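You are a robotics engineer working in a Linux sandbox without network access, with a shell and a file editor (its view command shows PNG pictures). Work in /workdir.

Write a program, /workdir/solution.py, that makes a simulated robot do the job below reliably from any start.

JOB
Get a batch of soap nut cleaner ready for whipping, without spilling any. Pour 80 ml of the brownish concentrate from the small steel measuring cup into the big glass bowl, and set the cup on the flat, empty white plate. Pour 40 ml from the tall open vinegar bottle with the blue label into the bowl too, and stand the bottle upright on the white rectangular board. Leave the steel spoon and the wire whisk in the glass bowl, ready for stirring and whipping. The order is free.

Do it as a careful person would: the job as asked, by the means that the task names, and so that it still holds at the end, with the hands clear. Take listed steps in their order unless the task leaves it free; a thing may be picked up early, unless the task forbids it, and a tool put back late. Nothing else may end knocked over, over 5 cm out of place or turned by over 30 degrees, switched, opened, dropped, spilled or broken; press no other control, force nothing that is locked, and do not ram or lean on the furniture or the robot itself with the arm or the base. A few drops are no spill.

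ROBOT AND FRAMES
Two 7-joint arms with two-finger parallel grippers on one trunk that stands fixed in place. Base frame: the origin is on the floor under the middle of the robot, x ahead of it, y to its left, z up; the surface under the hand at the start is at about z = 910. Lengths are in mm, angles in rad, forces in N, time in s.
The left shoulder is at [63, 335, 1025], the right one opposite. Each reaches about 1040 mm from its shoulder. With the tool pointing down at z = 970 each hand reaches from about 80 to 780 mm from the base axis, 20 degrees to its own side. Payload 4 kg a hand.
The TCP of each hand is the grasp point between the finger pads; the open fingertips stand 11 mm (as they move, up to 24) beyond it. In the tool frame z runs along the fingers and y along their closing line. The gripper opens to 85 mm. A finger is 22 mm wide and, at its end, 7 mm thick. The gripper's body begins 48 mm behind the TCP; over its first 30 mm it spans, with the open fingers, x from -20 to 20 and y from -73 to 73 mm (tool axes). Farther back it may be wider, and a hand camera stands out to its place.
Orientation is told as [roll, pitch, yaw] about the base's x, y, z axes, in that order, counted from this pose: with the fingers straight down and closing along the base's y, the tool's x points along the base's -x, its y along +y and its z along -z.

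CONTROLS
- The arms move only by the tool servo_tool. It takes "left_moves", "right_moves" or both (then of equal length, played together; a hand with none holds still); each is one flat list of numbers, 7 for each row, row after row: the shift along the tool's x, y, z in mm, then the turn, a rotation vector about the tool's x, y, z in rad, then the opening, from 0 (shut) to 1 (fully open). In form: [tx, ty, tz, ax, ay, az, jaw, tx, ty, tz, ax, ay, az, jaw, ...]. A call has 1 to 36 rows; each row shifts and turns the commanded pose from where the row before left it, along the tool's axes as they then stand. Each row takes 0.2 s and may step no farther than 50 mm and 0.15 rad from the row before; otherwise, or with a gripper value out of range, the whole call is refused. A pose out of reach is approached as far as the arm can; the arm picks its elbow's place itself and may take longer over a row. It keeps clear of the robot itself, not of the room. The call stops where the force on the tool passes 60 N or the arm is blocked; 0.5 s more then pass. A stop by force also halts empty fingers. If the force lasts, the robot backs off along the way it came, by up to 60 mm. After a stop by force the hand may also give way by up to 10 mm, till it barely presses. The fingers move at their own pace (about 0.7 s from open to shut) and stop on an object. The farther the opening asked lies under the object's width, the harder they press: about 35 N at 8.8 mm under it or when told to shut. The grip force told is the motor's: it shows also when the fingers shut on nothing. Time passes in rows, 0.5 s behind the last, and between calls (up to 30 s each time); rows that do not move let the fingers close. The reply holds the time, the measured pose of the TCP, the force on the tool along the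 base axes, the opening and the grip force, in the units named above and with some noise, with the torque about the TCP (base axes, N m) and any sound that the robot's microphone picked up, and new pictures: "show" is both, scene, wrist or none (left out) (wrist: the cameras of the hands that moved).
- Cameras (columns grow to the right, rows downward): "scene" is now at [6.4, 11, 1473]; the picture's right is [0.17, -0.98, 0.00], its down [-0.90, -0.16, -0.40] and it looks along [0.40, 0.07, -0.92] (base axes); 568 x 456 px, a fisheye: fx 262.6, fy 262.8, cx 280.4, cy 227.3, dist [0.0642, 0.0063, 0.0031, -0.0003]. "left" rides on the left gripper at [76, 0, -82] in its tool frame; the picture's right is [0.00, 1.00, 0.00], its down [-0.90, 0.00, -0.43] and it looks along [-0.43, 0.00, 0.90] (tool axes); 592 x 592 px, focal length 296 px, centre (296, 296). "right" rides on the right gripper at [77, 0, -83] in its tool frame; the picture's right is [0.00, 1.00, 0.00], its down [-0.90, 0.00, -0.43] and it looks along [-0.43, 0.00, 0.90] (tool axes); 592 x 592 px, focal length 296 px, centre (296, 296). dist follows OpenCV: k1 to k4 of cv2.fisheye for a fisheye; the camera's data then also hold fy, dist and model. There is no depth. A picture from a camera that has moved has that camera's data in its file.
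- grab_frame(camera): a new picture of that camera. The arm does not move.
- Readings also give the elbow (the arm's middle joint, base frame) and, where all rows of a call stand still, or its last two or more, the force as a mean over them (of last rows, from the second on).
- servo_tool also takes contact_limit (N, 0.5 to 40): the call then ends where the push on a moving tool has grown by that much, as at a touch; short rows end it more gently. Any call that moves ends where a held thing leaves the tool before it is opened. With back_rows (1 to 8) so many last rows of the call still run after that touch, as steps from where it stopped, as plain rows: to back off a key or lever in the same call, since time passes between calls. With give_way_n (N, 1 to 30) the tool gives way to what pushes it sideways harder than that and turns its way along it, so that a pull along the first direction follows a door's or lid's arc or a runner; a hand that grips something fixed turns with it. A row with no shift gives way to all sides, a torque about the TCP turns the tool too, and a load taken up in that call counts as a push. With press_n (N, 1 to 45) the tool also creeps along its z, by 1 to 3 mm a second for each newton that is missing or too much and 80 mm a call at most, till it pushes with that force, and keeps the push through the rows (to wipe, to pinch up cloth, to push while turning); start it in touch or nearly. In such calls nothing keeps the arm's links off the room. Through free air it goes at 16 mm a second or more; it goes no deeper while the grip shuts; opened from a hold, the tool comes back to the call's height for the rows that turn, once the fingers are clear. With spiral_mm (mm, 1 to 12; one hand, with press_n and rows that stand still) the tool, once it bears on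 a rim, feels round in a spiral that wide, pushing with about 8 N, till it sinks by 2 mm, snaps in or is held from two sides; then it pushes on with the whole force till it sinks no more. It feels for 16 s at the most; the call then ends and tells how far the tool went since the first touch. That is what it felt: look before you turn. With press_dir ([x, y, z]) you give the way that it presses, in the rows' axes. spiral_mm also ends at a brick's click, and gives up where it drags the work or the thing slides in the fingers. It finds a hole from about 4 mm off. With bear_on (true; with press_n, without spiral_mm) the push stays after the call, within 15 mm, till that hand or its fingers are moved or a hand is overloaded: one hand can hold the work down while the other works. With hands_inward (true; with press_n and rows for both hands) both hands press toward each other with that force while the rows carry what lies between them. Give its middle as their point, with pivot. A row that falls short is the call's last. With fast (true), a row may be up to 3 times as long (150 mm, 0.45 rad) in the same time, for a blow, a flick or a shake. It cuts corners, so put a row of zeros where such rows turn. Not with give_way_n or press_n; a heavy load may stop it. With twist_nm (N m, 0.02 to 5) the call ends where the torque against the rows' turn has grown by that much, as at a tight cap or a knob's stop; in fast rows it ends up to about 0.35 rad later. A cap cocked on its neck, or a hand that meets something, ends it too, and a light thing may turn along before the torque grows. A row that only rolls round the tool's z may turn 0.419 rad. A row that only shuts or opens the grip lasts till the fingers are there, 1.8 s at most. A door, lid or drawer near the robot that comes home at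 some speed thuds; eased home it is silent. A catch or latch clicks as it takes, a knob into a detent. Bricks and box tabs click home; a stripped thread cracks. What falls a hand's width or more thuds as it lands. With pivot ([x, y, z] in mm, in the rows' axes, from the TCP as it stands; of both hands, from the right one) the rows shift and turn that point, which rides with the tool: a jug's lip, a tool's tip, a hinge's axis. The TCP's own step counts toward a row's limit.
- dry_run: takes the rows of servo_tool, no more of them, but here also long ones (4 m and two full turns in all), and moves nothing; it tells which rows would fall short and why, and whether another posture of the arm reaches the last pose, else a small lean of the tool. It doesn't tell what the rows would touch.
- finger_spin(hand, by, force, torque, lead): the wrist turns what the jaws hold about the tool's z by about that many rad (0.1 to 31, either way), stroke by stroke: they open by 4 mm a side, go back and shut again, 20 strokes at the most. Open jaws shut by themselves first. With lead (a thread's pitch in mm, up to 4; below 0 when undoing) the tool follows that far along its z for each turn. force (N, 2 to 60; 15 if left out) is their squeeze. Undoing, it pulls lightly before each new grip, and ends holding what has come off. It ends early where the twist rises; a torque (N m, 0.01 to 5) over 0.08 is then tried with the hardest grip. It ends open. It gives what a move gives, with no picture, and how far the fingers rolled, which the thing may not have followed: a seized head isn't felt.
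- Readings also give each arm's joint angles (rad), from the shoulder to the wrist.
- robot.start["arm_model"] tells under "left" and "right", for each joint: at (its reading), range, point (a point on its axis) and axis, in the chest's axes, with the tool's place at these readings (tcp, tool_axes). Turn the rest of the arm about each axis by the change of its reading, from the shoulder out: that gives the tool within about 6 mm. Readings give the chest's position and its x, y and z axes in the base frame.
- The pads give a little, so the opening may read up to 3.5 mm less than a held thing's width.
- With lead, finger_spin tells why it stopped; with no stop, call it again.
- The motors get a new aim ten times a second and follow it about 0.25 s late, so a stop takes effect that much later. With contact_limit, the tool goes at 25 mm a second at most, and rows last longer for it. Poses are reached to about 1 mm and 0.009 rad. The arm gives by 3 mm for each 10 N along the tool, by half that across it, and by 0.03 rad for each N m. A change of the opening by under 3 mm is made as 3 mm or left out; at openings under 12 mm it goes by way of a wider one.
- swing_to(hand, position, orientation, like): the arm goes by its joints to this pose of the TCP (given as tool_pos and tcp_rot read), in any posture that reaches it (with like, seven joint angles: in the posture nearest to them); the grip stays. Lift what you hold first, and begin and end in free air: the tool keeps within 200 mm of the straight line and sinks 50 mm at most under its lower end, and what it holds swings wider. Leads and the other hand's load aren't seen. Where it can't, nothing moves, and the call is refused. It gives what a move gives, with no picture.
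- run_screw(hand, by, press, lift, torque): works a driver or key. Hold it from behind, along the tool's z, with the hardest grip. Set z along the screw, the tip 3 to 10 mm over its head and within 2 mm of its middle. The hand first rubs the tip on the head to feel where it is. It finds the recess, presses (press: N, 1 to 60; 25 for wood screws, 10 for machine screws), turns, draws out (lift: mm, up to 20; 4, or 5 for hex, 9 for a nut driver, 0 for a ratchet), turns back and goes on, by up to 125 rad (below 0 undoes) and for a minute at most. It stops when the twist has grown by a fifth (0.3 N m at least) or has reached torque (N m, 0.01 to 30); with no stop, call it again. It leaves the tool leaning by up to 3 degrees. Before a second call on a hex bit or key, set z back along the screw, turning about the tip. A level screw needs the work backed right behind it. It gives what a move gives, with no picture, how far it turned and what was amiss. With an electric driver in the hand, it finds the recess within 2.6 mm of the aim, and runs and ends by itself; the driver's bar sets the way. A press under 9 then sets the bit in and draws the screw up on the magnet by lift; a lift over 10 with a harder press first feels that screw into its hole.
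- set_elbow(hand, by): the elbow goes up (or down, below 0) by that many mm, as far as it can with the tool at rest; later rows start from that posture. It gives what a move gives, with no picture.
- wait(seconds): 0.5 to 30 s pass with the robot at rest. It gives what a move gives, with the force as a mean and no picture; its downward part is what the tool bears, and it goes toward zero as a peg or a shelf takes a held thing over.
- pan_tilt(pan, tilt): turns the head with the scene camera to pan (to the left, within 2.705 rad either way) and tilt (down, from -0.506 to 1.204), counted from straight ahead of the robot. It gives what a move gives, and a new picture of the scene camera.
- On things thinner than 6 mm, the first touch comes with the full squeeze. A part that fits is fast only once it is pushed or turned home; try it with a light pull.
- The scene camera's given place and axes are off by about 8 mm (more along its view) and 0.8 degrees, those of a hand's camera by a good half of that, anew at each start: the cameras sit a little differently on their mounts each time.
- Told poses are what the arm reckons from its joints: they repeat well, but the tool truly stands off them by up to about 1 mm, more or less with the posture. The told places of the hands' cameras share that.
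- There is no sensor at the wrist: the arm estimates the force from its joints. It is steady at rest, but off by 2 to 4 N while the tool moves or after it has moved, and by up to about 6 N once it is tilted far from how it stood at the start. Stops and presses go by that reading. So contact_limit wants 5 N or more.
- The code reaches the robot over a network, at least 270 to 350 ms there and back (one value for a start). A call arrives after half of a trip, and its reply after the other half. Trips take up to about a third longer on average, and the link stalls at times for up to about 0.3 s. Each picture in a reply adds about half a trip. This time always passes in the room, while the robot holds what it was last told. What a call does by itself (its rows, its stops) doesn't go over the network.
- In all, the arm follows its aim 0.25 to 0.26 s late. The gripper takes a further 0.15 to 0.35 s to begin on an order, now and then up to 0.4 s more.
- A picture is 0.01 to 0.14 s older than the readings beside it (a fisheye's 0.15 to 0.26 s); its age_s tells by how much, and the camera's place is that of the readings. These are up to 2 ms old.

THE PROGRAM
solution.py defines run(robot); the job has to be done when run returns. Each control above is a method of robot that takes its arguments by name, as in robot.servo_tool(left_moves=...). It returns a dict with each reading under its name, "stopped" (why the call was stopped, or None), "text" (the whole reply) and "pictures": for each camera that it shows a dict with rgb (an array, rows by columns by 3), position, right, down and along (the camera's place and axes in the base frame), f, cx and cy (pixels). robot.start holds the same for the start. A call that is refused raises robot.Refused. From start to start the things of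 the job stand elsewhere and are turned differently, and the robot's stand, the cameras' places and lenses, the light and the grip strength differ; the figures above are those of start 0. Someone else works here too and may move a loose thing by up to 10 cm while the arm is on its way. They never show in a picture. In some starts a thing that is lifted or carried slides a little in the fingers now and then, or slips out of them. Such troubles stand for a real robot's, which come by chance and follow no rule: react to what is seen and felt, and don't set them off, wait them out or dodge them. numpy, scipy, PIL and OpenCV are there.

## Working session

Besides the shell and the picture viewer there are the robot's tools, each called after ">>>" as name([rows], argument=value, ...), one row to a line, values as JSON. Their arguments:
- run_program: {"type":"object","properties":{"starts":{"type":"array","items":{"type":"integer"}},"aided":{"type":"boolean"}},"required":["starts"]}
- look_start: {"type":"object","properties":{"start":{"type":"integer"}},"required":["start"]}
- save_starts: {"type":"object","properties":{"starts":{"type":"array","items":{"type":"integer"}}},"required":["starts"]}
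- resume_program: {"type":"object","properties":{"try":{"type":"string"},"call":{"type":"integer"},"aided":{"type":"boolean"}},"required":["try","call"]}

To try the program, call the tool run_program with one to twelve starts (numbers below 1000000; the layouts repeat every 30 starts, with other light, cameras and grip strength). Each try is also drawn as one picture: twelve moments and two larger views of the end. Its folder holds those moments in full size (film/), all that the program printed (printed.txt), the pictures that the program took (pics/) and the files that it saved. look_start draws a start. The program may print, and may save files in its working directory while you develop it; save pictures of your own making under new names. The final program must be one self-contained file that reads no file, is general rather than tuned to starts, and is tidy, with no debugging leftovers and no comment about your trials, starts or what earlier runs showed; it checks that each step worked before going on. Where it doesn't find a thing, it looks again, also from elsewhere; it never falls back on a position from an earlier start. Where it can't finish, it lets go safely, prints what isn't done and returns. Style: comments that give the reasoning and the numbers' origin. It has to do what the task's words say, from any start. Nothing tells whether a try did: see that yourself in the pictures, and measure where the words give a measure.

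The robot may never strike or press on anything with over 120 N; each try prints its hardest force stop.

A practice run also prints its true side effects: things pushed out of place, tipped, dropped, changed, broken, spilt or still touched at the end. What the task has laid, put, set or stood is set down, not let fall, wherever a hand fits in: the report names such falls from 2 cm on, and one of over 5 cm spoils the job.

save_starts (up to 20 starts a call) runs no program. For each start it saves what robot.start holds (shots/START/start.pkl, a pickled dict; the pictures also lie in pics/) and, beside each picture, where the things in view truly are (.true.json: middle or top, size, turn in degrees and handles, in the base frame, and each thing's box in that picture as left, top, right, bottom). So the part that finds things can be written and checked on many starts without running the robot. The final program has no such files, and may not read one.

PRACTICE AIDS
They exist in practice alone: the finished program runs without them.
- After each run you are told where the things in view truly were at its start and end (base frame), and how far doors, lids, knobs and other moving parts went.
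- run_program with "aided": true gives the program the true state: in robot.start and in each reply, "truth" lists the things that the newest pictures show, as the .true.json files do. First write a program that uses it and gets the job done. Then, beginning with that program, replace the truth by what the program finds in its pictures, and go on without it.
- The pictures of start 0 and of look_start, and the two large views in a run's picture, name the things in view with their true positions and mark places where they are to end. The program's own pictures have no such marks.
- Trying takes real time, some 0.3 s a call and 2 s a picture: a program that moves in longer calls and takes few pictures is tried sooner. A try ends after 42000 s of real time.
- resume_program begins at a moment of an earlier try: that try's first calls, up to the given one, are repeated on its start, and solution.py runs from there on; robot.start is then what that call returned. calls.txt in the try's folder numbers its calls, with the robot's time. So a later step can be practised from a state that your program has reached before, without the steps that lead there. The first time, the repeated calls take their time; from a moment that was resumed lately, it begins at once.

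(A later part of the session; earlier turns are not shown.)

```bash
cd /workdir; sed -n 1,200p runs/008_start5/log.txt | grep -n -m1 TROUBLE; grep -v MOUNT runs/008_start5/log.txt | sed -n 16,62p | cut -c1-190; echo; grep -h -B1 -m1 "STOP" runs/008_start{1,2,21}/log.txt | cut -c1-200; tail -n1 runs/008_start0/log.txt | cut -c1-60
```

```text
106:TROUBLE the liquid in the bowl can't be seen
CALL 8 t=27.0 real=33 survey grab_frame right PIC 6
  SEE find bottle ok fit 0.76 other 0.00 [380.8 109.2 910. ] 0.0 err -1.0 -1.5 0.0 pic 6
  SEE find cup ok fit 0.66 other 0.58 [ 300.  -100.7  910. ] 89.6 err -2.2 0.0 -0.4 pic 6
  SEE find plate ok fit 0.83 other 0.00 [ 298.9 -278.8  910. ] 4.6 err -1.2 -1.1 0.0 pic 6
  SEE find spoon ok fit 0.49 other 0.27 [369.4 285.4 910. ] -109.6 err -1.1 -1.0 0.4 pic 6
  SEE find whisk ok fit 0.41 other 0.27 [228.3 279.5 910. ] -89.0 err 0.5 -1.7 1.0 pic 6
  VOL 27.0 56.0 r0.52 [612.7 100.1 936.2] tilt -1
  VOL 27.0 None tilt -1
  VOL 27.0 None tilt -1
  VOL 27.0 298.0 r0.06 [585.8 100.6 947.6] tilt -1
  VOL 27.0 None tilt -1
  VOL 27.0 296.2 r0.06 [583.  101.1 947.5] tilt -1
CALL 9 t=45.3 real=86 reach<watch_bowl swing_to left [538.6 222.6 1237.7] q[-0.9 0.5 -1.3 1.2 -0.1 1.4 1.0] F[2.0 0.3 -1.9] gap 85.1  
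CALL 10 t=46.3 real=88 reach<watch_bowl servo_tool left [538.2 223.1 1210.1] q[-1.0 0.5 -1.3 1.3 -0.1 1.3 1.0] F[2.3 0.3 -2.7] gap 85.1  
CALL 11 t=46.3 real=89 surface<watch_bowl grab_frame left PIC 7
  VOL 46.3 298.2 r0.05 [585.9 100.2 947.6] tilt -1
CALL 12 t=49.4 real=92 reach<take swing_to right [310.6 -164.7 1238.2] q[-1.5 0.6 -2.2 1.6 -0.1 1.3 0.9] F[1.7 0.4 -1.2] gap 85.1  
CALL 13 t=51.4 real=94 reach<take servo_tool right [298.6 -173.8 1035.2] q[-1.4 0.8 -1.9 2.2 0.1 0.8 1.1] F[2.7 1.0 -0.2] gap 85.1  
CALL 14 t=51.4 real=95 take<empty_out grab_frame right PIC 8
  SEE find cup ok fit 0.67 other 0.61 [300.3 -98.7 910. ] 89.0 err -0.2 -0.3 -1.0 pic 8
CALL 15 t=55.1 real=100 close_in<take servo_tool right [298.5 -173.7 1035.1] q[-1.4 0.8 -1.9 2.2 0.1 0.8 1.1] F[2.5 1.0 0.2] gap 45.2  
CALL 16 t=57.7 real=102 close_in<take servo_tool right [298.4 -172.1 992.3] q[-1.3 0.8 -1.8 2.3 0.1 0.7 1.1] F[3.0 0.6 -1.2] gap 45.2  
CALL 17 t=57.7 real=104 close_in<take grab_frame right PIC 9
  SEE confirm cup ok fit 0.74 other 0.00 [299.7 -99.5 910. ] 89.3 err -1.0 0.3 -0.7 pic 9
CALL 18 t=60.2 real=106 close_in<take servo_tool right [298.2 -173.5 959.7] q[-1.3 0.8 -1.6 2.4 0.2 0.6 1.2] F[2.1 1.3 -0.7] gap 45.2  
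CALL 19 t=60.2 real=107 close_in<take grab_frame right PIC 10
  SEE confirm cup ok fit 0.71 other 0.00 [299.5 -98.7 910. ] 89.4 err -0.2 0.5 -0.6 pic 10
CALL 20 t=62.7 real=110 take<empty_out servo_tool right [298.3 -173.5 959.8] q[-1.3 0.8 -1.6 2.4 0.2 0.6 1.2] F[1.7 1.0 -0.8] gap 18.2  
  TRUE 20 measuring cup [299.0, -142.0, 936.0] -91.0 0 [910.0, 962.0]
CALL 21 t=65.9 real=189 take<empty_out servo_tool right [298.6 -172.7 1092.2] q[-1.5 0.7 -2.0 2.1 -0.0 1.0 1.0] F[1.1 -0.2 -2.9] gap 18.2  
  TRUE 21 measuring cup [299.0, -161.0, 1048.0] -91.0 31 [983.0, 1113.0]
CALL 22 t=67.7 real=244 reach<watch_bowl servo_tool left [541.3 221.5 1081.6] q[-1.0 0.6 -1.3 1.6 -0.1 0.9 1.2] F[1.4 -1.4 -1.3] gap 85.1  
  TRUE 22 measuring cup [300.0, -161.0, 1048.0] -91.0 31 [983.0, 1113.0]
CALL 23 t=67.7 real=248 surface<watch_bowl grab_frame left PIC 11
  VOL 67.7 301.7 r0.05 [585.9 100.5 947.8] tilt -1
CALL 24 t=67.7 real=251 held_pose<pour grab_frame right PIC 12
CALL 25 t=73.5 real=353 pour<empty_out servo_tool right [616.9 -21.0 1090.7] q[-0.4 0.8 -1.1 1.3 0.2 0.9 0.8] F[1.7 -1.8 -1.1] gap 18.2  
  TRUE 25 measuring cup [621.0, -11.0, 1046.0] -105.0 31 [981.0, 1112.0]
  TRUE 25 glass bowl [642.0, 192.0, 970.0] -48.0 0 [918.0, 1023.0]
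CALL 26 t=75.5 real=399 tip<pour servo_tool right [608.6 -12.2 1082.4] q[-0.3 0.6 -1.1 1.4 0.3 0.8 0.8] F[4.0 1.4 -2.2] gap 18.2  
  TRUE 26 measuring cup [619.0, -10.0, 1037.0] -113.0 40 [959.0, 1115.0]
  TRUE 26 glass bowl [642.0, 193.0, 970.0] -48.0 0 [918.0, 1023.0]
CALL 27 t=75.5 real=409 surface<calm_volume grab_frame left PIC 13
  VOL 75.5 302.8 r0.05 [642.2 193.3 947.8] tilt -1
CALL 28 t=77.9 real=450 calm_volume<pour wait right [608.9 -12.6 1082.1] q[-0.3 0.6 -1.1 1.4 0.3 0.8 0.8] F[3.6 1.1 -1.7] gap 18.2  
CALL 29 t=77.9 real=456 surface<calm_volume grab_frame left PIC 14
  VOL 77.9 303.2 r0.06 [642.1 193.1 947.8] tilt -1

CALL 112 t=159.2 real=460 held_pose<stand grab_frame right PIC 55
CALL 113 t=168.1 real=491 stand<do_cup servo_tool right [262.3 -496.3 1085.8] q[-2.0 1.0 -1.8 1.7 0.2 1.6 1.4] F[0.6 -1.2 0.6] gap 18.1 STOP stopped in row 30 (right hand): the arm was blocked (forear
--
  TRUE 120 measuring cup [698.0, 55.0, 1069.0] -120.0 1 [1043.0, 1096.0]
CALL 121 t=171.7 real=486 stand<do_cup servo_tool right [364.3 -457.9 1091.0] q[-1.8 0.7 -1.5 1.6 -0.1 1.4 1.6] F[-1.0 9.6 -2.6] gap 18.1 STOP stopped in row 30 (right hand): the arm was blocked (fore
--
CALL 120 t=161.9 real=465 held_pose<stand grab_frame right PIC 59
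CALL 121 t=171.1 real=492 stand<do_cup servo_tool right [285.5 -541.0 1091.5] q[-1.9 0.7 -1.2 1.5 -0.1 1.7 1.9] F[-2.9 0.5 0.7] gap 18.0 STOP stopped in row 32 (right hand): the arm was blocked (forea
CALL 312 t=543.6 real=2408 go_to_lookout swing_to right [287
```

View /workdir/runs/008_start1/film.png

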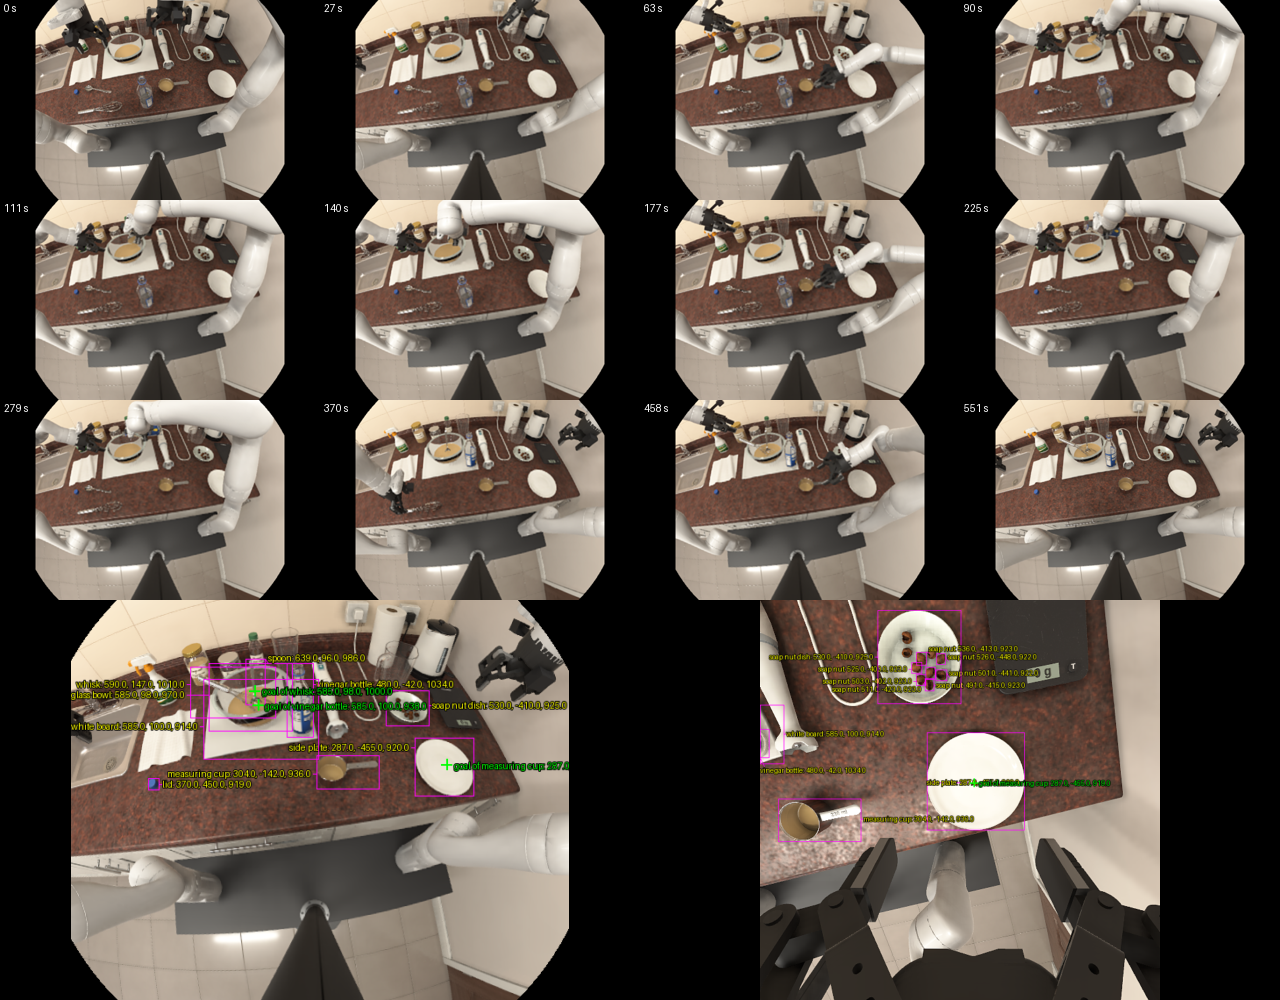

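```bash
cd /workdir && wc -l src/*.py && cat src/a_head.py src/b_arm.py
```

```text
  132 src/a_head.py
  217 src/b_arm.py
  130 src/c_camera.py
  196 src/d_find.py
  139 src/e_things.py
  417 src/f_job.py
 1231 total
"""Gets a batch of soap nut cleaner ready for whipping.

The right hand pours, first from the measuring cup and then from the bottle.
Meanwhile the left hand's camera watches the liquid in the bowl: the bowl
flares, so the width of the surface tells how much has arrived, however full
the vessel was.  The left hand then leans the spoon and the whisk in the bowl.
They go in last because they would hide the surface.

Lengths are in mm, volumes in ml and angles in degrees unless marked otherwise.
"""
import itertools
from collections import namedtuple

import cv2
import numpy as np
from scipy import ndimage
from scipy.optimize import least_squares
from scipy.spatial.distance import cdist
from scipy.spatial.transform import Rotation

# The things' shapes, measured on rectified pictures of the hand cameras.
COUNTER = 910.0
BOARD_TOP = COUNTER + 8
BOARD_HALF = np.array([150.0, 180.0])
BOWL_RADIUS, BOWL_TOP = 124.0, BOARD_TOP + 105
PLATE_RADIUS, PLATE_TOP = 99.5, COUNTER + 20
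CUP_RADIUS, CUP_HEIGHT = 39.0, 52.0
BOTTLE_RADIUS, BOTTLE_HEIGHT = 33.0, 233.0

UP = np.array([0.0, 0.0, 1.0])
TOOL_DOWN = np.diag([-1.0, 1.0, -1.0])  # the tool's axes at roll = pitch = yaw = 0
# A swing may sink by 50 mm; from here the fingers still pass over the bottle.
SWING_HEIGHT = COUNTER + BOTTLE_HEIGHT + 95


class Trouble(Exception):
    """A step could not be done as planned."""


# ---------------------------------------------------------------- geometry

def unit(vector):
    return np.asarray(vector, float) / np.linalg.norm(vector)


def heading(azimuth):
    """The level unit vector at this angle from the base's x."""
    return np.array([np.cos(np.radians(azimuth)), np.sin(np.radians(azimuth)), 0.0])


def azimuth_of(vector):
    return float(np.degrees(np.arctan2(vector[1], vector[0])))


def wrapped(angle):
    return (angle + 180) % 360 - 180


def at_height(point, z):
    return np.array([point[0], point[1], z], float)


def apart(a, b):
    """The distance of two points seen from above."""
    return float(np.hypot(a[0] - b[0], a[1] - b[1]))


def rotation(rotvec):
    return cv2.Rodrigues(np.asarray(rotvec, float))[0]


def rotvec_of(matrix):
    return Rotation.from_matrix(matrix).as_rotvec()


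def tipped(azimuth, angle):
    """The rotation that leans an upright thing's top toward this azimuth."""
    return rotation(heading(azimuth + 90) * np.radians(angle))


class Pose(namedtuple("Pose", "p R")):
    """A place and three axes (the columns of R)."""

    def times(self, other):
        return Pose(self.p + self.R @ other.p, self.R @ other.R)

    def inverse(self):
        return Pose(-self.R.T @ self.p, self.R.T)

    def points(self, local):
        return np.asarray(local, float) @ self.R.T + self.p

    def shifted(self, by):
        return Pose(self.p + by, self.R)

    def at_height(self, z):
        return Pose(at_height(self.p, z), self.R)

    def gap_to(self, other):
        """How far the other pose is away, in mm and in rad."""
        return np.linalg.norm(other.p - self.p), np.linalg.norm(rotvec_of(self.R.T @ other.R))


def upright(point, azimuth):
    """The pose of a standing thing whose x points along this azimuth."""
    return Pose(np.asarray(point, float), rotation(UP * np.radians(azimuth)))


def tool_pose(point, azimuth, dip, camera_on_top=True):
    """The fingers point along the azimuth and dip that far under the horizon."""
    level, dip = heading(azimuth), np.radians(dip)
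    z = level * np.cos(dip) - UP * np.sin(dip)
    x = (level * np.sin(dip) + UP * np.cos(dip)) * (1 if camera_on_top else -1)
    return Pose(np.asarray(point, float), np.column_stack([x, np.cross(z, x), z]))


def camera_pose(point, azimuth, dip):
    """The tool pose that puts the hand's camera at this point."""
    pose = tool_pose(point, azimuth, dip)
    return pose.shifted(-pose.R @ [77.0, 0.0, -83.0])


def steps_along(start, way, step, turn):
    """Poses from the start through the way, at most step mm and turn rad apart."""
    for goal in way:
        spin = rotvec_of(start.R.T @ goal.R)
        count = int(max(np.linalg.norm(goal.p - start.p) / step, np.linalg.norm(spin) / turn)) + 1
        for share in np.arange(1, count + 1) / count:
            yield Pose(start.p + share * (goal.p - start.p), start.R @ rotation(share * spin))
        start = goal


# ---------------------------------------------------------------- the arms

# Balls (x, y, z, radius in the tool frame) that cover knuckles, palm, wrist
# and the camera's housing.
HAND_BALLS = np.array(
    [[0, y, -62, 22] for y in (-52, 52)] + [[0, y, -90, 22] for y in (-40, 40)]
    + [[0, 0, -80, 32], [0, 0, -120, 42]] + [[0, 0, z, 48] for z in (-170, -215, -260, -310)]
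    + [[80, y, -95, 22] for y in (-45, -15, 15, 45)], float)
LINK_RADIUS = 55.0

# A stretch of a plan: tool poses, what to keep off, the fingers' gap, and balls
# (in the tool frame) that cover what they hold.
Leg = namedtuple("Leg", "way obstacles gap load", defaults=(85, np.zeros((0, 4))))


def placed(balls, pose):
    return np.c_[pose.points(balls[:, :3]), balls[:, 3]]


def clearance(balls, obstacles):
    """The least gap between balls and upright cylinders (x, y, radius, top)."""
    obstacles = np.asarray(obstacles, float)
    beside = np.linalg.norm(balls[:, None, :2] - obstacles[:, :2], axis=2) - obstacles[:, 2]
    above = balls[:, None, 2] - obstacles[:, 3]
    outside = np.hypot(np.maximum(beside, 0), np.maximum(above, 0))
    return float((outside + np.minimum(np.maximum(beside, above), 0) - balls[:, None, 3]).min())


class Kinematics:
    """Foretells the postures that rows lead to.

    The robot keeps clear of itself only, and its elbow may drift into a joint's
    stop halfway through a pour, so whole ways are tried on this model first.
    """

    def __init__(self, start, side):
        model = start["arm_model"][side]
        chest = np.array(start["chest position"])
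        self.home = np.array(model["at"])
        self.low, self.high = np.array(model["range"]).T
        self.pivots = np.array(model["point"]) + chest
        self.axes = np.array([unit(axis) for axis in model["axis"]])
        self.tool = Pose(np.array(model["tcp"]) + chest, np.array(model["tool_axes"]).T)

    def forward(self, joints):
        """The tool's pose, and each joint's pivot and axis."""
        turn, shift, pivots, axes = np.eye(3), np.zeros(3), [], []
        for pivot, axis, angle in zip(self.pivots, self.axes, joints - self.home):
            pivots.append(turn @ pivot + shift)
            axes.append(turn @ axis)
            turn = turn @ rotation(axis * angle)
            shift = pivots[-1] - turn @ pivot
        return Pose(shift, turn).times(self.tool), np.array(pivots), np.array(axes)

    def solve(self, goal, joints):
        """The joints nearest to the given ones that reach the goal, or None."""
        for _ in range(12):
            pose, pivots, axes = self.forward(joints)
            # 300 mm, the hand's length, weigh as much as one rad.
            error = np.r_[(goal.p - pose.p) / 300, rotvec_of(goal.R @ pose.R.T)]
            if np.linalg.norm(error) < 0.004:
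                return joints
            jacobian = np.vstack([np.cross(axes, pose.p - pivots).T / 300, axes.T])
            change = jacobian.T @ np.linalg.solve(jacobian @ jacobian.T + 1e-3 * np.eye(6), error)
            joints = joints + change * min(1, 0.4 / np.abs(change).max())
        return None

    def posture(self, goal, swivel, twin=False):
        """Joints for the goal with the elbow leant outward by swivel from straight up.

        Shoulder and wrist are nearly ball joints of z-y-z angles, which gives
        a first guess in closed form.  Its twin has the first joint half a turn on.
        """
        shoulder, elbow, wrist = self.pivots[[1, 3, 5]]
        upper, fore = np.linalg.norm(elbow - shoulder), np.linalg.norm(wrist - elbow)
        span = goal.p - goal.R[:, 2] * np.linalg.norm(self.tool.p - wrist) - shoulder
        cosine = (span @ span - upper ** 2 - fore ** 2) / (2 * upper * fore)
        if abs(cosine) >= 1:
            return None
        bend, along = np.arccos(cosine), unit(span)
        lean = rotation(-along * np.radians(swivel) * np.sign(shoulder[1]))
        hinge = lean @ unit(np.cross(UP, along))
        rise = np.arctan2(fore * np.sin(bend), upper + fore * cosine)
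        link = rotation(-hinge * rise) @ along
        arm = np.column_stack([np.cross(hinge, link), hinge, link])
        signs = np.ones(7)
        links = [UP, elbow - shoulder, wrist - elbow, self.tool.R[:, 2]]
        signs[::2] = np.sign((self.axes[::2] * links).sum(axis=1))
        chain = np.eye(3)
        for index, angle in enumerate(signs * self.home):
            chain = chain @ rotation([0, angle, 0] if index % 2 else [0, 0, angle])
        hand = (arm @ rotation([0, bend, 0])).T @ goal.R @ self.tool.R.T @ chain
        first, last = Rotation.from_matrix([arm, hand]).as_euler("ZYZ")
        if twin:
            first = first * [1, -1, 1] - np.pi * np.sign(first) * [1, 0, 1]
        return self.solve(goal, signs * np.r_[first, bend, last])

    def margin(self, joints):
        """How far (rad) the tightest joint is from its stop, or the arm from stretched."""
        return min(np.minimum(joints - self.low, self.high - joints).min(), joints[3] - 0.3)

    def balls(self, joints, gap):
        """Balls that cover the forearm and the hand with its fingers this far open."""
        pose, pivots, _ = self.forward(joints)
        tip = np.interp(gap, [20, 85], [12, 2])  # the tips come forward as they shut
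        fingers = [[0, side * (gap / 2 + out), z, radius] for side in (-1, 1)
                   for out, z, radius in ((2, tip, 11), (10, -27, 16))]
        forearm = np.c_[np.linspace(pivots[3], pivots[5], 6), np.full(6, LINK_RADIUS)]
        return np.vstack([placed(np.vstack([HAND_BALLS, fingers]), pose), forearm])

    def rate(self, joints, legs, other_arm, floor=0.0):
        """How safely the legs can be run from these joints, past the other arm's balls.

        1 stands for 0.3 rad of room in every joint and 15 mm around arm and
        load, 0 or less for a way that fails.  Gives up once under the floor.
        """
        if joints is None:
            return -1.0
        pose, worst = self.forward(joints)[0], 1.0
        for leg in legs:
            for pose in steps_along(pose, leg.way, 40, 0.15):
                joints = self.solve(pose, joints)
                if joints is None:
                    return -1.0
                balls = np.vstack([self.balls(joints, leg.gap), placed(leg.load, pose)])
                between = cdist(balls[:, :3], other_arm[:, :3]) - balls[:, 3:] - other_arm[:, 3]
                room = min(clearance(balls, leg.obstacles), between.min() - 10)
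                worst = min(worst, self.margin(joints) / 0.3, room / 15)
                if worst <= floor:
                    return worst
        return worst


class Arm:
    """Moves one arm through poses given in the base frame."""

    def __init__(self, robot, side, readings):
        self.robot, self.side, self.readings = robot, side, readings
        self.model, self.camera = Kinematics(robot.start, side), Camera(robot, side)
        self.opening = 1.0
        self.aim = self.pose

    def read(self, name):
        return np.array(self.readings[f"{self.side}_{name}"], float)

    @property
    def pose(self):
        turn = Rotation.from_euler("xyz", self.read("tcp_rot")).as_matrix()
        return Pose(self.read("tool_pos"), turn @ TOOL_DOWN)

    @property
    def joints(self):
        return self.read("joint angles")

    @property
    def gap(self):
        return float(self.read("finger_gap"))

    def play(self, rows, **options):
        """Runs the rows and tells why they stopped, if they did."""
        for first in range(0, len(rows), 36):
            moves = [float(value) for row in rows[first:first + 36] for value in row]
            self.readings.update(self.robot.servo_tool(**{f"{self.side}_moves": moves}, **options))
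            if self.readings["stopped"]:
                break
        return self.readings["stopped"]

    def rows(self, start, way, step, turn):
        rows = []
        for pose in steps_along(start, way, step, turn):
            change = start.inverse().times(pose)
            rows.append([*change.p, *rotvec_of(change.R), self.opening])
            start = pose
        return rows

    def try_move(self, *way, step=40.0, turn=0.13, **options):
        """Goes along the way and tells why it stopped, if it did."""
        stopped = self.play(self.rows(self.aim, way, step, turn), **options)
        # Rows count from the commanded pose, which is lost after a stop or a miss.
        shift, spin = self.pose.gap_to(way[-1])
        self.aim = self.pose if stopped or shift > 4 or spin > 0.03 else way[-1]
        return stopped

    def move(self, *way, **options):
        stopped = self.try_move(*way, **options)
        shift, spin = self.pose.gap_to(way[-1])
        if stopped or shift > 8 or spin > 0.06:
            raise Trouble(f"the {self.side} arm ended {shift:.0f} mm short ({stopped})")

    def high_over(self, pose):
        """A pose to swing to or from.  That high, the wrist can't point the fingers inward."""
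        out = (pose.p - self.model.pivots[1]) * [1, 1, 0]
        lean = (np.interp(np.linalg.norm(out), [200, 450], [5, 25])
                * np.interp(pose.R[:, 2] @ unit(out), [-0.5, 0.1, 0.35], [1.5, 1, 0]))
        shift = max(0, 300 - np.linalg.norm(out)) - 2 * lean  # nor may it be over the shoulder
        return Pose(at_height(pose.p, SWING_HEIGHT) + shift * unit(out),
                    tipped(azimuth_of(-out), lean) @ pose.R)

    def swing(self, pose, joints):
        if self.aim.p[2] < SWING_HEIGHT - 25:
            clear = self.aim.at_height(max(self.aim.p[2], BOWL_TOP + 90))
            self.move(clear, self.high_over(clear))
        angles = Rotation.from_matrix(pose.R @ TOOL_DOWN).as_euler("xyz")
        self.readings.update(self.robot.swing_to(
            hand=self.side, position=pose.p.tolist(), orientation=angles.tolist(),
            like=joints.tolist()))
        self.aim = self.pose

    def set_gap(self, gap):
        """Drives the fingers to this opening; 0 grips as hard as they can."""
        self.opening = float(np.clip(gap / 85, 0, 1))
        self.play([[0, 0, 0, 0, 0, 0, self.opening]] * 3)

    def wait(self, seconds):
        self.readings.update(self.robot.wait(seconds=seconds))
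```

```bash
cd /workdir && cat src/c_camera.py src/d_find.py
```

```text
# ---------------------------------------------------------------- the cameras

def sampled(image, pixels):
    """The image's values at these (column, row) places; 0 outside it."""
    places = np.clip(pixels, -9, 9999).astype(np.float32).reshape(-1, pixels.shape[-2], 2)
    values = cv2.remap(image, places, None, cv2.INTER_LINEAR)
    return values.reshape(pixels.shape[:-1] + image.shape[2:])


def slopes_of(image, blur):
    smooth = cv2.GaussianBlur(image, (0, 0), blur)
    return [cv2.Sobel(smooth, -1, *order, scale=1 / 8) for order in ((1, 0), (0, 1))]


def edge_field(logs, granite):
    """Four numbers a pixel that tell how it would suit an outline.

    Steel may be lighter or darker than its ground, so the first two give only
    the edge's direction, as a vector at twice its angle; a slope of 2 % a pixel
    makes it half as long as a sharp edge does.  The other two point toward the
    granite and reach a length of 1 at a clean border.
    """
    across, down = slopes_of(logs, 0.8)
    xx, yy, xy = ((a * b).mean(axis=2) for a, b in ((across, across), (down, down), (across, down)))
    strength = xx + yy + 0.02 ** 2
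    return np.dstack([(xx - yy) / strength, 2 * xy / strength]
                     + [4 * slope for slope in slopes_of(granite, 1.2)])


def edge_weights(normals):
    """What to multiply an edge field by for an outline with these outward normals."""
    x, y = np.moveaxis(normals / (np.linalg.norm(normals, axis=-1, keepdims=True) + 1e-9), -1, 0)
    return np.stack([0.7 * (x * x - y * y), 1.4 * x * y, 0.3 * x, 0.3 * y], axis=-1)


class View:
    """One picture of a hand's camera, with the colours that tell things apart."""

    def __init__(self, picture, mount):
        self.mount = mount  # shared with the camera, so later calibration counts here too
        self.told = Pose(np.array(picture["position"], float),
                         np.column_stack([picture[axis] for axis in ("right", "down", "along")]))
        self.focal = picture["f"]
        self.centre = np.array([picture["cx"], picture["cy"]]) - 0.5  # told from the pixel's corner
        self.rgb = np.asarray(picture["rgb"], np.uint8)
        # Logarithms make exposure and colour cast mere offsets.  The brightest
        # twentieth of a picture is white: board, plate, paper or a highlight.
        logs = np.log(self.rgb.astype(np.float32) + 10)
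        self.logs = logs - np.median(logs[logs[..., 2] >= np.percentile(logs[..., 2], 95)], axis=0)
        red, green, blue = cv2.split(cv2.GaussianBlur(self.logs, (0, 0), 0.8))
        self.tan = np.float32((green - blue > 0.17) & (green - blue > red - green) & (red > green))
        self.granite = np.clip((red - green - 0.04) / 0.16, 0, 1) * (1 - self.tan)
        self.blue = np.clip((blue - red - 0.12) / 0.4, 0, 1)
        self.edges = edge_field(self.logs, self.granite)
        # Open fingers hide the lower corners, and the palm what is left of the last rows.
        self.clear = np.ones_like(red)
        self.clear[345:, :190] = self.clear[345:, -190:] = self.clear[495:] = 0

    @property
    def pose(self):
        return self.told.times(Pose(self.mount[:3], rotation(self.mount[3:])))

    def pixels(self, points):
        local = self.pose.inverse().points(points)
        return local[..., :2] / np.maximum(local[..., 2:], 1) * self.focal + self.centre

    def on_plane(self, pixels, z):
        """Where the rays through these pixels meet the level plane at z."""
        pose, slopes = self.pose, (np.asarray(pixels, float) - self.centre) / self.focal
        rays = slopes @ pose.R[:, :2].T + pose.R[:, 2]
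        return pose.p + rays * (z - pose.p[2]) / np.minimum(rays[..., 2:], -0.01)

    def shows(self, points):
        return sampled(self.clear, self.pixels(points))

    def map(self, corner, size, z):
        """The edge field of a level square at 1 mm a pixel, and where it is shown."""
        seen = self.pose.inverse()
        lens = np.array([[self.focal, 0, self.centre[0]], [0, self.focal, self.centre[1]], [0, 0, 1]])
        warp = lens @ np.c_[seen.R[:, :2], seen.points(at_height(corner, z))]
        logs, granite, clear = (
            cv2.warpPerspective(image, warp, (size, size), flags=cv2.INTER_LINEAR | cv2.WARP_INVERSE_MAP)
            for image in (self.logs, self.granite, self.clear))
        ahead = np.add.outer(warp[2, 1] * np.arange(size), warp[2, 0] * np.arange(size)) > -warp[2, 2]
        shown = cv2.erode(clear, np.ones((7, 7))) * ahead
        return np.dstack([edge_field(logs, granite) * shown[..., None], shown])


class Camera:
    """A hand's camera that works out how it sits on its mount.

    Its told place is off by up to 12 mm.  The speckles of the granite counter,
    matched between pictures, coincide only under the right correction.
    """

    def __init__(self, robot, side):
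        self.robot, self.side = robot, side
        self.mount = np.zeros(6)
        self.frames, self.pairs = [], []

    def look(self):
        return View(self.robot.grab_frame(camera=self.side)["pictures"][self.side], self.mount)

    def learn_from(self, view):
        counter = cv2.erode(np.uint8(cv2.blur(view.granite, (7, 7)) > 0.3), np.ones((11, 11)))
        spots, marks = cv2.SIFT_create(1500, contrastThreshold=0.012).detectAndCompute(
            view.rgb[..., 0], counter)
        if len(spots) < 30:
            return
        pixels = np.array([spot.pt for spot in spots]) - 0.25  # SIFT's doubling shifts them
        for other, other_pixels, other_marks in self.frames:
            near = cdist(view.on_plane(pixels, COUNTER), other.on_plane(other_pixels, COUNTER)) < 35
            found = cv2.BFMatcher().knnMatch(marks, other_marks, 2, np.uint8(near))
            sure = [two[0] for two in found if len(two) == 2 and two[0].distance < 0.65 * two[1].distance]
            if len(sure) > 15:
                self.pairs.append((view, pixels[[match.queryIdx for match in sure]],
                                   other, other_pixels[[match.trainIdx for match in sure]]))
        self.frames = self.frames[:5] + [(view, pixels, marks)]
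        spread = np.array([5, 5, 5, 0.008, 0.008, 0.008])  # the mount's usual error, mm and rad

        def misfit(mount):
            self.mount[:] = mount
            gaps = [(b.pixels(a.on_plane(in_a, COUNTER)) - in_b).ravel() / 0.4
                    for a, in_a, b, in_b in self.pairs]
            # True matches agree within 0.4 px; arcsinh mutes the false ones.
            return np.concatenate([mount / spread, *map(np.arcsinh, gaps)])

        self.mount[:] = least_squares(misfit, self.mount.copy(), x_scale=spread).x


# ---------------------------------------------------------------- finding things

class Outline:
    """A thing's border seen from above, from one half of it as (x, half width, height)."""

    def __init__(self, *strokes, turn=360):
        points, normals = [], []
        for stroke in strokes:
            for start, end in zip(np.array(stroke[:-1], float), np.array(stroke[1:], float)):
                count = int(np.linalg.norm(end - start) / 5) + 2  # short edges weigh more
                points += [start + (end - start) * (index + 0.5) / count for index in range(count)]
                normals += [unit(np.cross(UP, end - start))] * count
        self.points, self.normals = (np.vstack([half, np.array(half) * [1, -1, 1]])
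                                     for half in (points, normals))
        x, y, _ = self.points.T
        self.quarters = np.eye(4)[2 * (x > np.median(x)) + (y > 0)]
        self.turn = turn  # it looks the same after a turn by this much

    def fit(self, views, poses, whole=True):
        """How well the views show it at each pose: 0 by chance, 1 at best."""
        tangents = np.cross(self.normals, UP)
        points = np.array([pose.points([self.points, self.points + tangents]) for pose in poses])
        total, count = 0, 0
        for view in views:
            here, onward = np.moveaxis(view.pixels(points), 1, 0)
            shown = view.shows(points[:, 0])
            weights = edge_weights((onward - here)[..., ::-1] * [1, -1])
            total += ((sampled(view.edges, here) * weights).sum(axis=2) * shown) @ self.quarters
            count += shown @ self.quarters
        if not whole:
            return total.sum(axis=1) / np.maximum(count.sum(axis=1), 0.3 * len(self.points))
        # A scrap of it proves nothing, and each quarter must fit: a cord looks like a handle.
        quarters = total / np.maximum(count, 0.7 * self.quarters.sum(axis=0))
        return (quarters.mean(axis=1) + quarters.min(axis=1)) / 2

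    def guesses(self, views, around, reach, count=6):
        """The likeliest poses within reach of the given one, on a map with 3 mm cells."""
        half = int(np.linalg.norm(self.points[:, :2], axis=1).max() / 3) + 2
        cells = 2 * (reach // 3 + half)
        corner = around.p[:2] - 1.5 * cells
        layers = sum(view.map(corner, 3 * cells, around.p[2] + self.points[:, 2].mean()) for view in views)
        layers = [cv2.resize(layer, (cells, cells), interpolation=cv2.INTER_AREA)
                  for layer in cv2.split(layers)]
        found = []
        for azimuth in range(0, self.turn, 3):
            turned = upright([0, 0, 0], azimuth)
            column, row = np.int32(np.round(turned.points(self.points)[:, :2] / 3) + half).T
            kernel = np.zeros((2 * half + 1, 2 * half + 1, 5), np.float32)
            np.add.at(kernel, (row, column), np.c_[
                edge_weights(turned.points(self.normals)[:, :2]), np.ones(len(row))])
            *parts, shown = (cv2.filter2D(layer, -1, weights)[half:-half, half:-half]
                             for layer, weights in zip(layers, cv2.split(kernel)))
            _, score, _, cell = cv2.minMaxLoc(sum(parts) / (shown + len(row)))
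            place = corner + 3 * (np.array(cell) + half) + 1
            found.append((score, upright(at_height(place, around.p[2]), azimuth)))
        poses = []
        for _, pose in sorted(found, key=lambda entry: -entry[0]):
            if all(np.any(np.array(pose.gap_to(other)) > [15, 0.2]) for other in poses):
                poses.append(pose)
        return poses[:count]


def slid(x, y, turn):
    """A small move on the counter; the turn is in mm at 100 mm from the middle."""
    return Pose(np.array([x, y, 0.0]), rotation(UP * turn / 100))


def climb(fit, pose, moved=slid):
    """Improves the pose by ever smaller moves; gives its fit and the pose."""
    for step in (2, 2, 1, 1, 0.5, 0.25):
        poses = [pose.times(moved(*move))
                 for move in itertools.product(step * np.array([0, -1, 1, -2, 2]), repeat=3)]
        scores = fit(poses)
        pose = poses[np.argmax(scores)]
    return scores.max(), pose


def circle(radius, height, angles=np.arange(0, 360, 10)):
    return np.array([radius * heading(angle) + height * UP for angle in angles])


HALF_ROUND = np.arange(180, -1, -5)
PLATE_SHAPE = Outline(circle(PLATE_RADIUS, 19, HALF_ROUND), turn=1)
BOARD_SHAPE = Outline([(-150, 0, 7), (-150, 180, 7), (150, 180, 7), (150, 0, 7)], turn=180)
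# In the frames of these three, x runs from the handle to the working end.
CUP_SHAPE = Outline(
    [(-126, 0, 51), (-123, 7, 51), (-116, 10, 51), (-95, 9.3, 51), (-45, 8.2, 51)],
    circle(39.5, 51.5, HALF_ROUND[3:]))
SPOON_SHAPE = Outline(
    [(-94.5, 0, 3), (-93, 4, 3), (-88, 6, 3), (-60, 5.6, 6), (-20, 4.3, 9), (34, 3.3, 12),
     (38, 8, 12), (45, 15, 12), (55, 18.8, 13), (62, 19.5, 13), (72, 18.3, 14),
     (82, 14.5, 15), (90, 10, 16), (94.5, 4, 17), (94.5, 0, 17)])
WHISK_SHAPE = Outline(
    [(-133, 0, 10), (-133, 3, 10), (-133, 6, 10), (-132, 10.2, 10), (-95, 10.2, 13),
     (-60, 10.2, 15), (-25, 10.2, 18), (-18, 8.5, 18), (-17, 4.5, 18), (20, 9.5, 21),
     (60, 19, 24), (85, 24.5, 26), (103, 26, 27), (120, 24, 28), (135, 16, 29), (143, 5, 30)],
    [(20, 6, 21), (60, 13, 24), (85, 17, 26), (110, 17, 27)])

RING_RADIUS, RING_HEIGHT = 15.7, 216.2  # what the cap left on the bottle's neck


def bottle_fit(views, feet):
    """How well the views show the bottle standing on each of these points.

    The glass hardly shows, and the label may face any way.  So its straight
    sides, its grey and blue body and the blue ring on its neck all get a vote.
    """
    feet, votes, counts = np.asarray(feet)[:, None], np.zeros((4, 1)), np.zeros((4, 1))
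    for view in views:
        toward = (view.pose.p - feet) * [1, 1, 0]
        span = np.maximum(np.linalg.norm(toward, axis=2, keepdims=True), 40)
        toward = toward / span

        def wall(radius, angles, heights):
            angles, heights = (np.reshape(values, (-1, np.shape(values)[-1], 1))
                               for values in (angles, heights))
            return feet + heights * UP + radius * (
                toward * np.cos(angles) + np.cross(UP, toward) * np.sin(angles))

        side, heights = np.repeat([1, -1], 8), np.tile(np.linspace(15, 125, 8), 2)
        sides = wall(BOTTLE_RADIUS - 0.5, np.arccos(BOTTLE_RADIUS / span[:, 0]) * side, heights)
        here = view.pixels(sides)
        weights = edge_weights((view.pixels(sides - side[:, None] * UP) - here)[..., ::-1] * [1, -1])
        body = wall(24, 2.4 * np.arange(24), np.linspace(20, 120, 24))
        ring = wall(RING_RADIUS, np.linspace(-1.6, 1.6, 21), RING_HEIGHT + np.tile([-1.5, 0, 1.5], 7))
        cues = [(sides, (sampled(view.edges, here) * weights).sum(axis=2)),
                (body, 1 - sampled(view.granite, view.pixels(body))),
                (body, sampled(np.minimum(4 * cv2.blur(view.blue, (21, 21)), 1), view.pixels(body))),
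                (ring, sampled(view.blue, view.pixels(ring)))]
        shown = [view.shows(points) for points, _ in cues]
        votes = votes + [(vote * seen).mean(axis=1) for (_, vote), seen in zip(cues, shown)]
        counts = counts + [seen.mean(axis=1) for seen in shown]
    sides, grey, label, ring = votes / np.maximum(counts, 1)
    return (np.maximum(sides, 0) * grey * (label + 2 * ring) / 2) ** (1 / 3)


class BottleShape:
    """Stands in for an Outline where the border depends on the viewpoint."""

    @staticmethod
    def fit(views, poses, whole=True):
        return bottle_fit(views, [pose.p for pose in poses])

    @staticmethod
    def guesses(views, around, reach):
        grid = np.arange(-reach, reach + 1, 4)
        feet = around.p + np.array([[x, y, 0.0] for x in grid for y in grid])
        scores = np.concatenate([bottle_fit(views, part) for part in np.array_split(feet, 8)])
        return [Pose(feet[scores.argmax()], around.R)]


# The bowl's inner radius at heights over the board.  It comes from watching the
# surface widen while weighed amounts were added.
BOWL_HEIGHTS = np.arange(15, 60, 0.05)
BOWL_RADII = np.interp(BOWL_HEIGHTS, [15, 30.0, 33.9, 36.5, 60], [73, 88.03, 91.35, 92.92, 104])
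BOWL_VOLUMES = np.cumsum(np.pi * BOWL_RADII ** 2 * 0.05) / 1000
Surface = namedtuple("Surface", "middle volume roughness")


def find_surface(view):
    """The liquid in the bowl, from a circle fitted to its border, or None.

    One pixel of radius is some 20 ml, so the border is placed within its pixel
    on 360 spokes.  Blue over red is used as it does not change with shadows.
    """
    z = BOARD_TOP + 32
    depth = ndimage.distance_transform_edt(np.pad(ndimage.binary_fill_holes(view.tan), 1))
    middle, radius = view.on_plane(np.unravel_index(depth.argmax(), depth.shape)[::-1], z), 90
    spokes = circle(1, 0, range(360))
    paleness = view.rgb[..., 2] / (view.rgb[..., 0] + 1.0)
    for span in (35, 15, 6, 3.5):
        pixels = view.pixels(middle + spokes[:, None] * (radius + np.linspace(-span, span, 57))[:, None])
        profile = ndimage.map_coordinates(paleness, [pixels[..., 1], pixels[..., 0]], order=1)
        inner, outer = profile[:, :6].mean(axis=1), profile[:, -6:].mean(axis=1)
        rise = outer - inner
        good = rise > max(0.1, 0.6 * np.percentile(rise, 80))
        if good.sum() < 120:
            return None
        inside = 0.5 + ((inner + outer)[good, None] / 2 - profile[good]) / (0.4 * rise[good, None])
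        border = radius + span * (2 * np.clip(inside, 0, 1).mean(axis=1) - 1)
        terms, weights = spokes[good] + UP, np.ones(len(border))
        for _ in range(10):  # the vessel and its stream cross some spokes
            fit = np.linalg.lstsq(terms * weights[:, None], border * weights, rcond=None)[0]
            misses = np.abs(border - terms @ fit)
            weights = (1 + (misses / (2 * np.median(misses) + 0.01)) ** 4) ** -0.5
        middle, radius = middle + fit * [1, 1, 0], fit[2]
    # The true surface is where the cone of sight is as wide as the bowl.
    eye = view.pose.p
    shrink = (eye[2] - BOARD_TOP - BOWL_HEIGHTS) / (eye[2] - z)
    height = np.interp(radius, BOWL_RADII / shrink, BOWL_HEIGHTS)
    if np.median(misses) > 1.5 or not BOWL_HEIGHTS[0] < height < BOWL_HEIGHTS[-1]:
        return None
    return Surface(view.on_plane(view.pixels(middle), BOARD_TOP + height),
                   np.interp(height, BOWL_HEIGHTS, BOWL_VOLUMES), np.median(misses))
```

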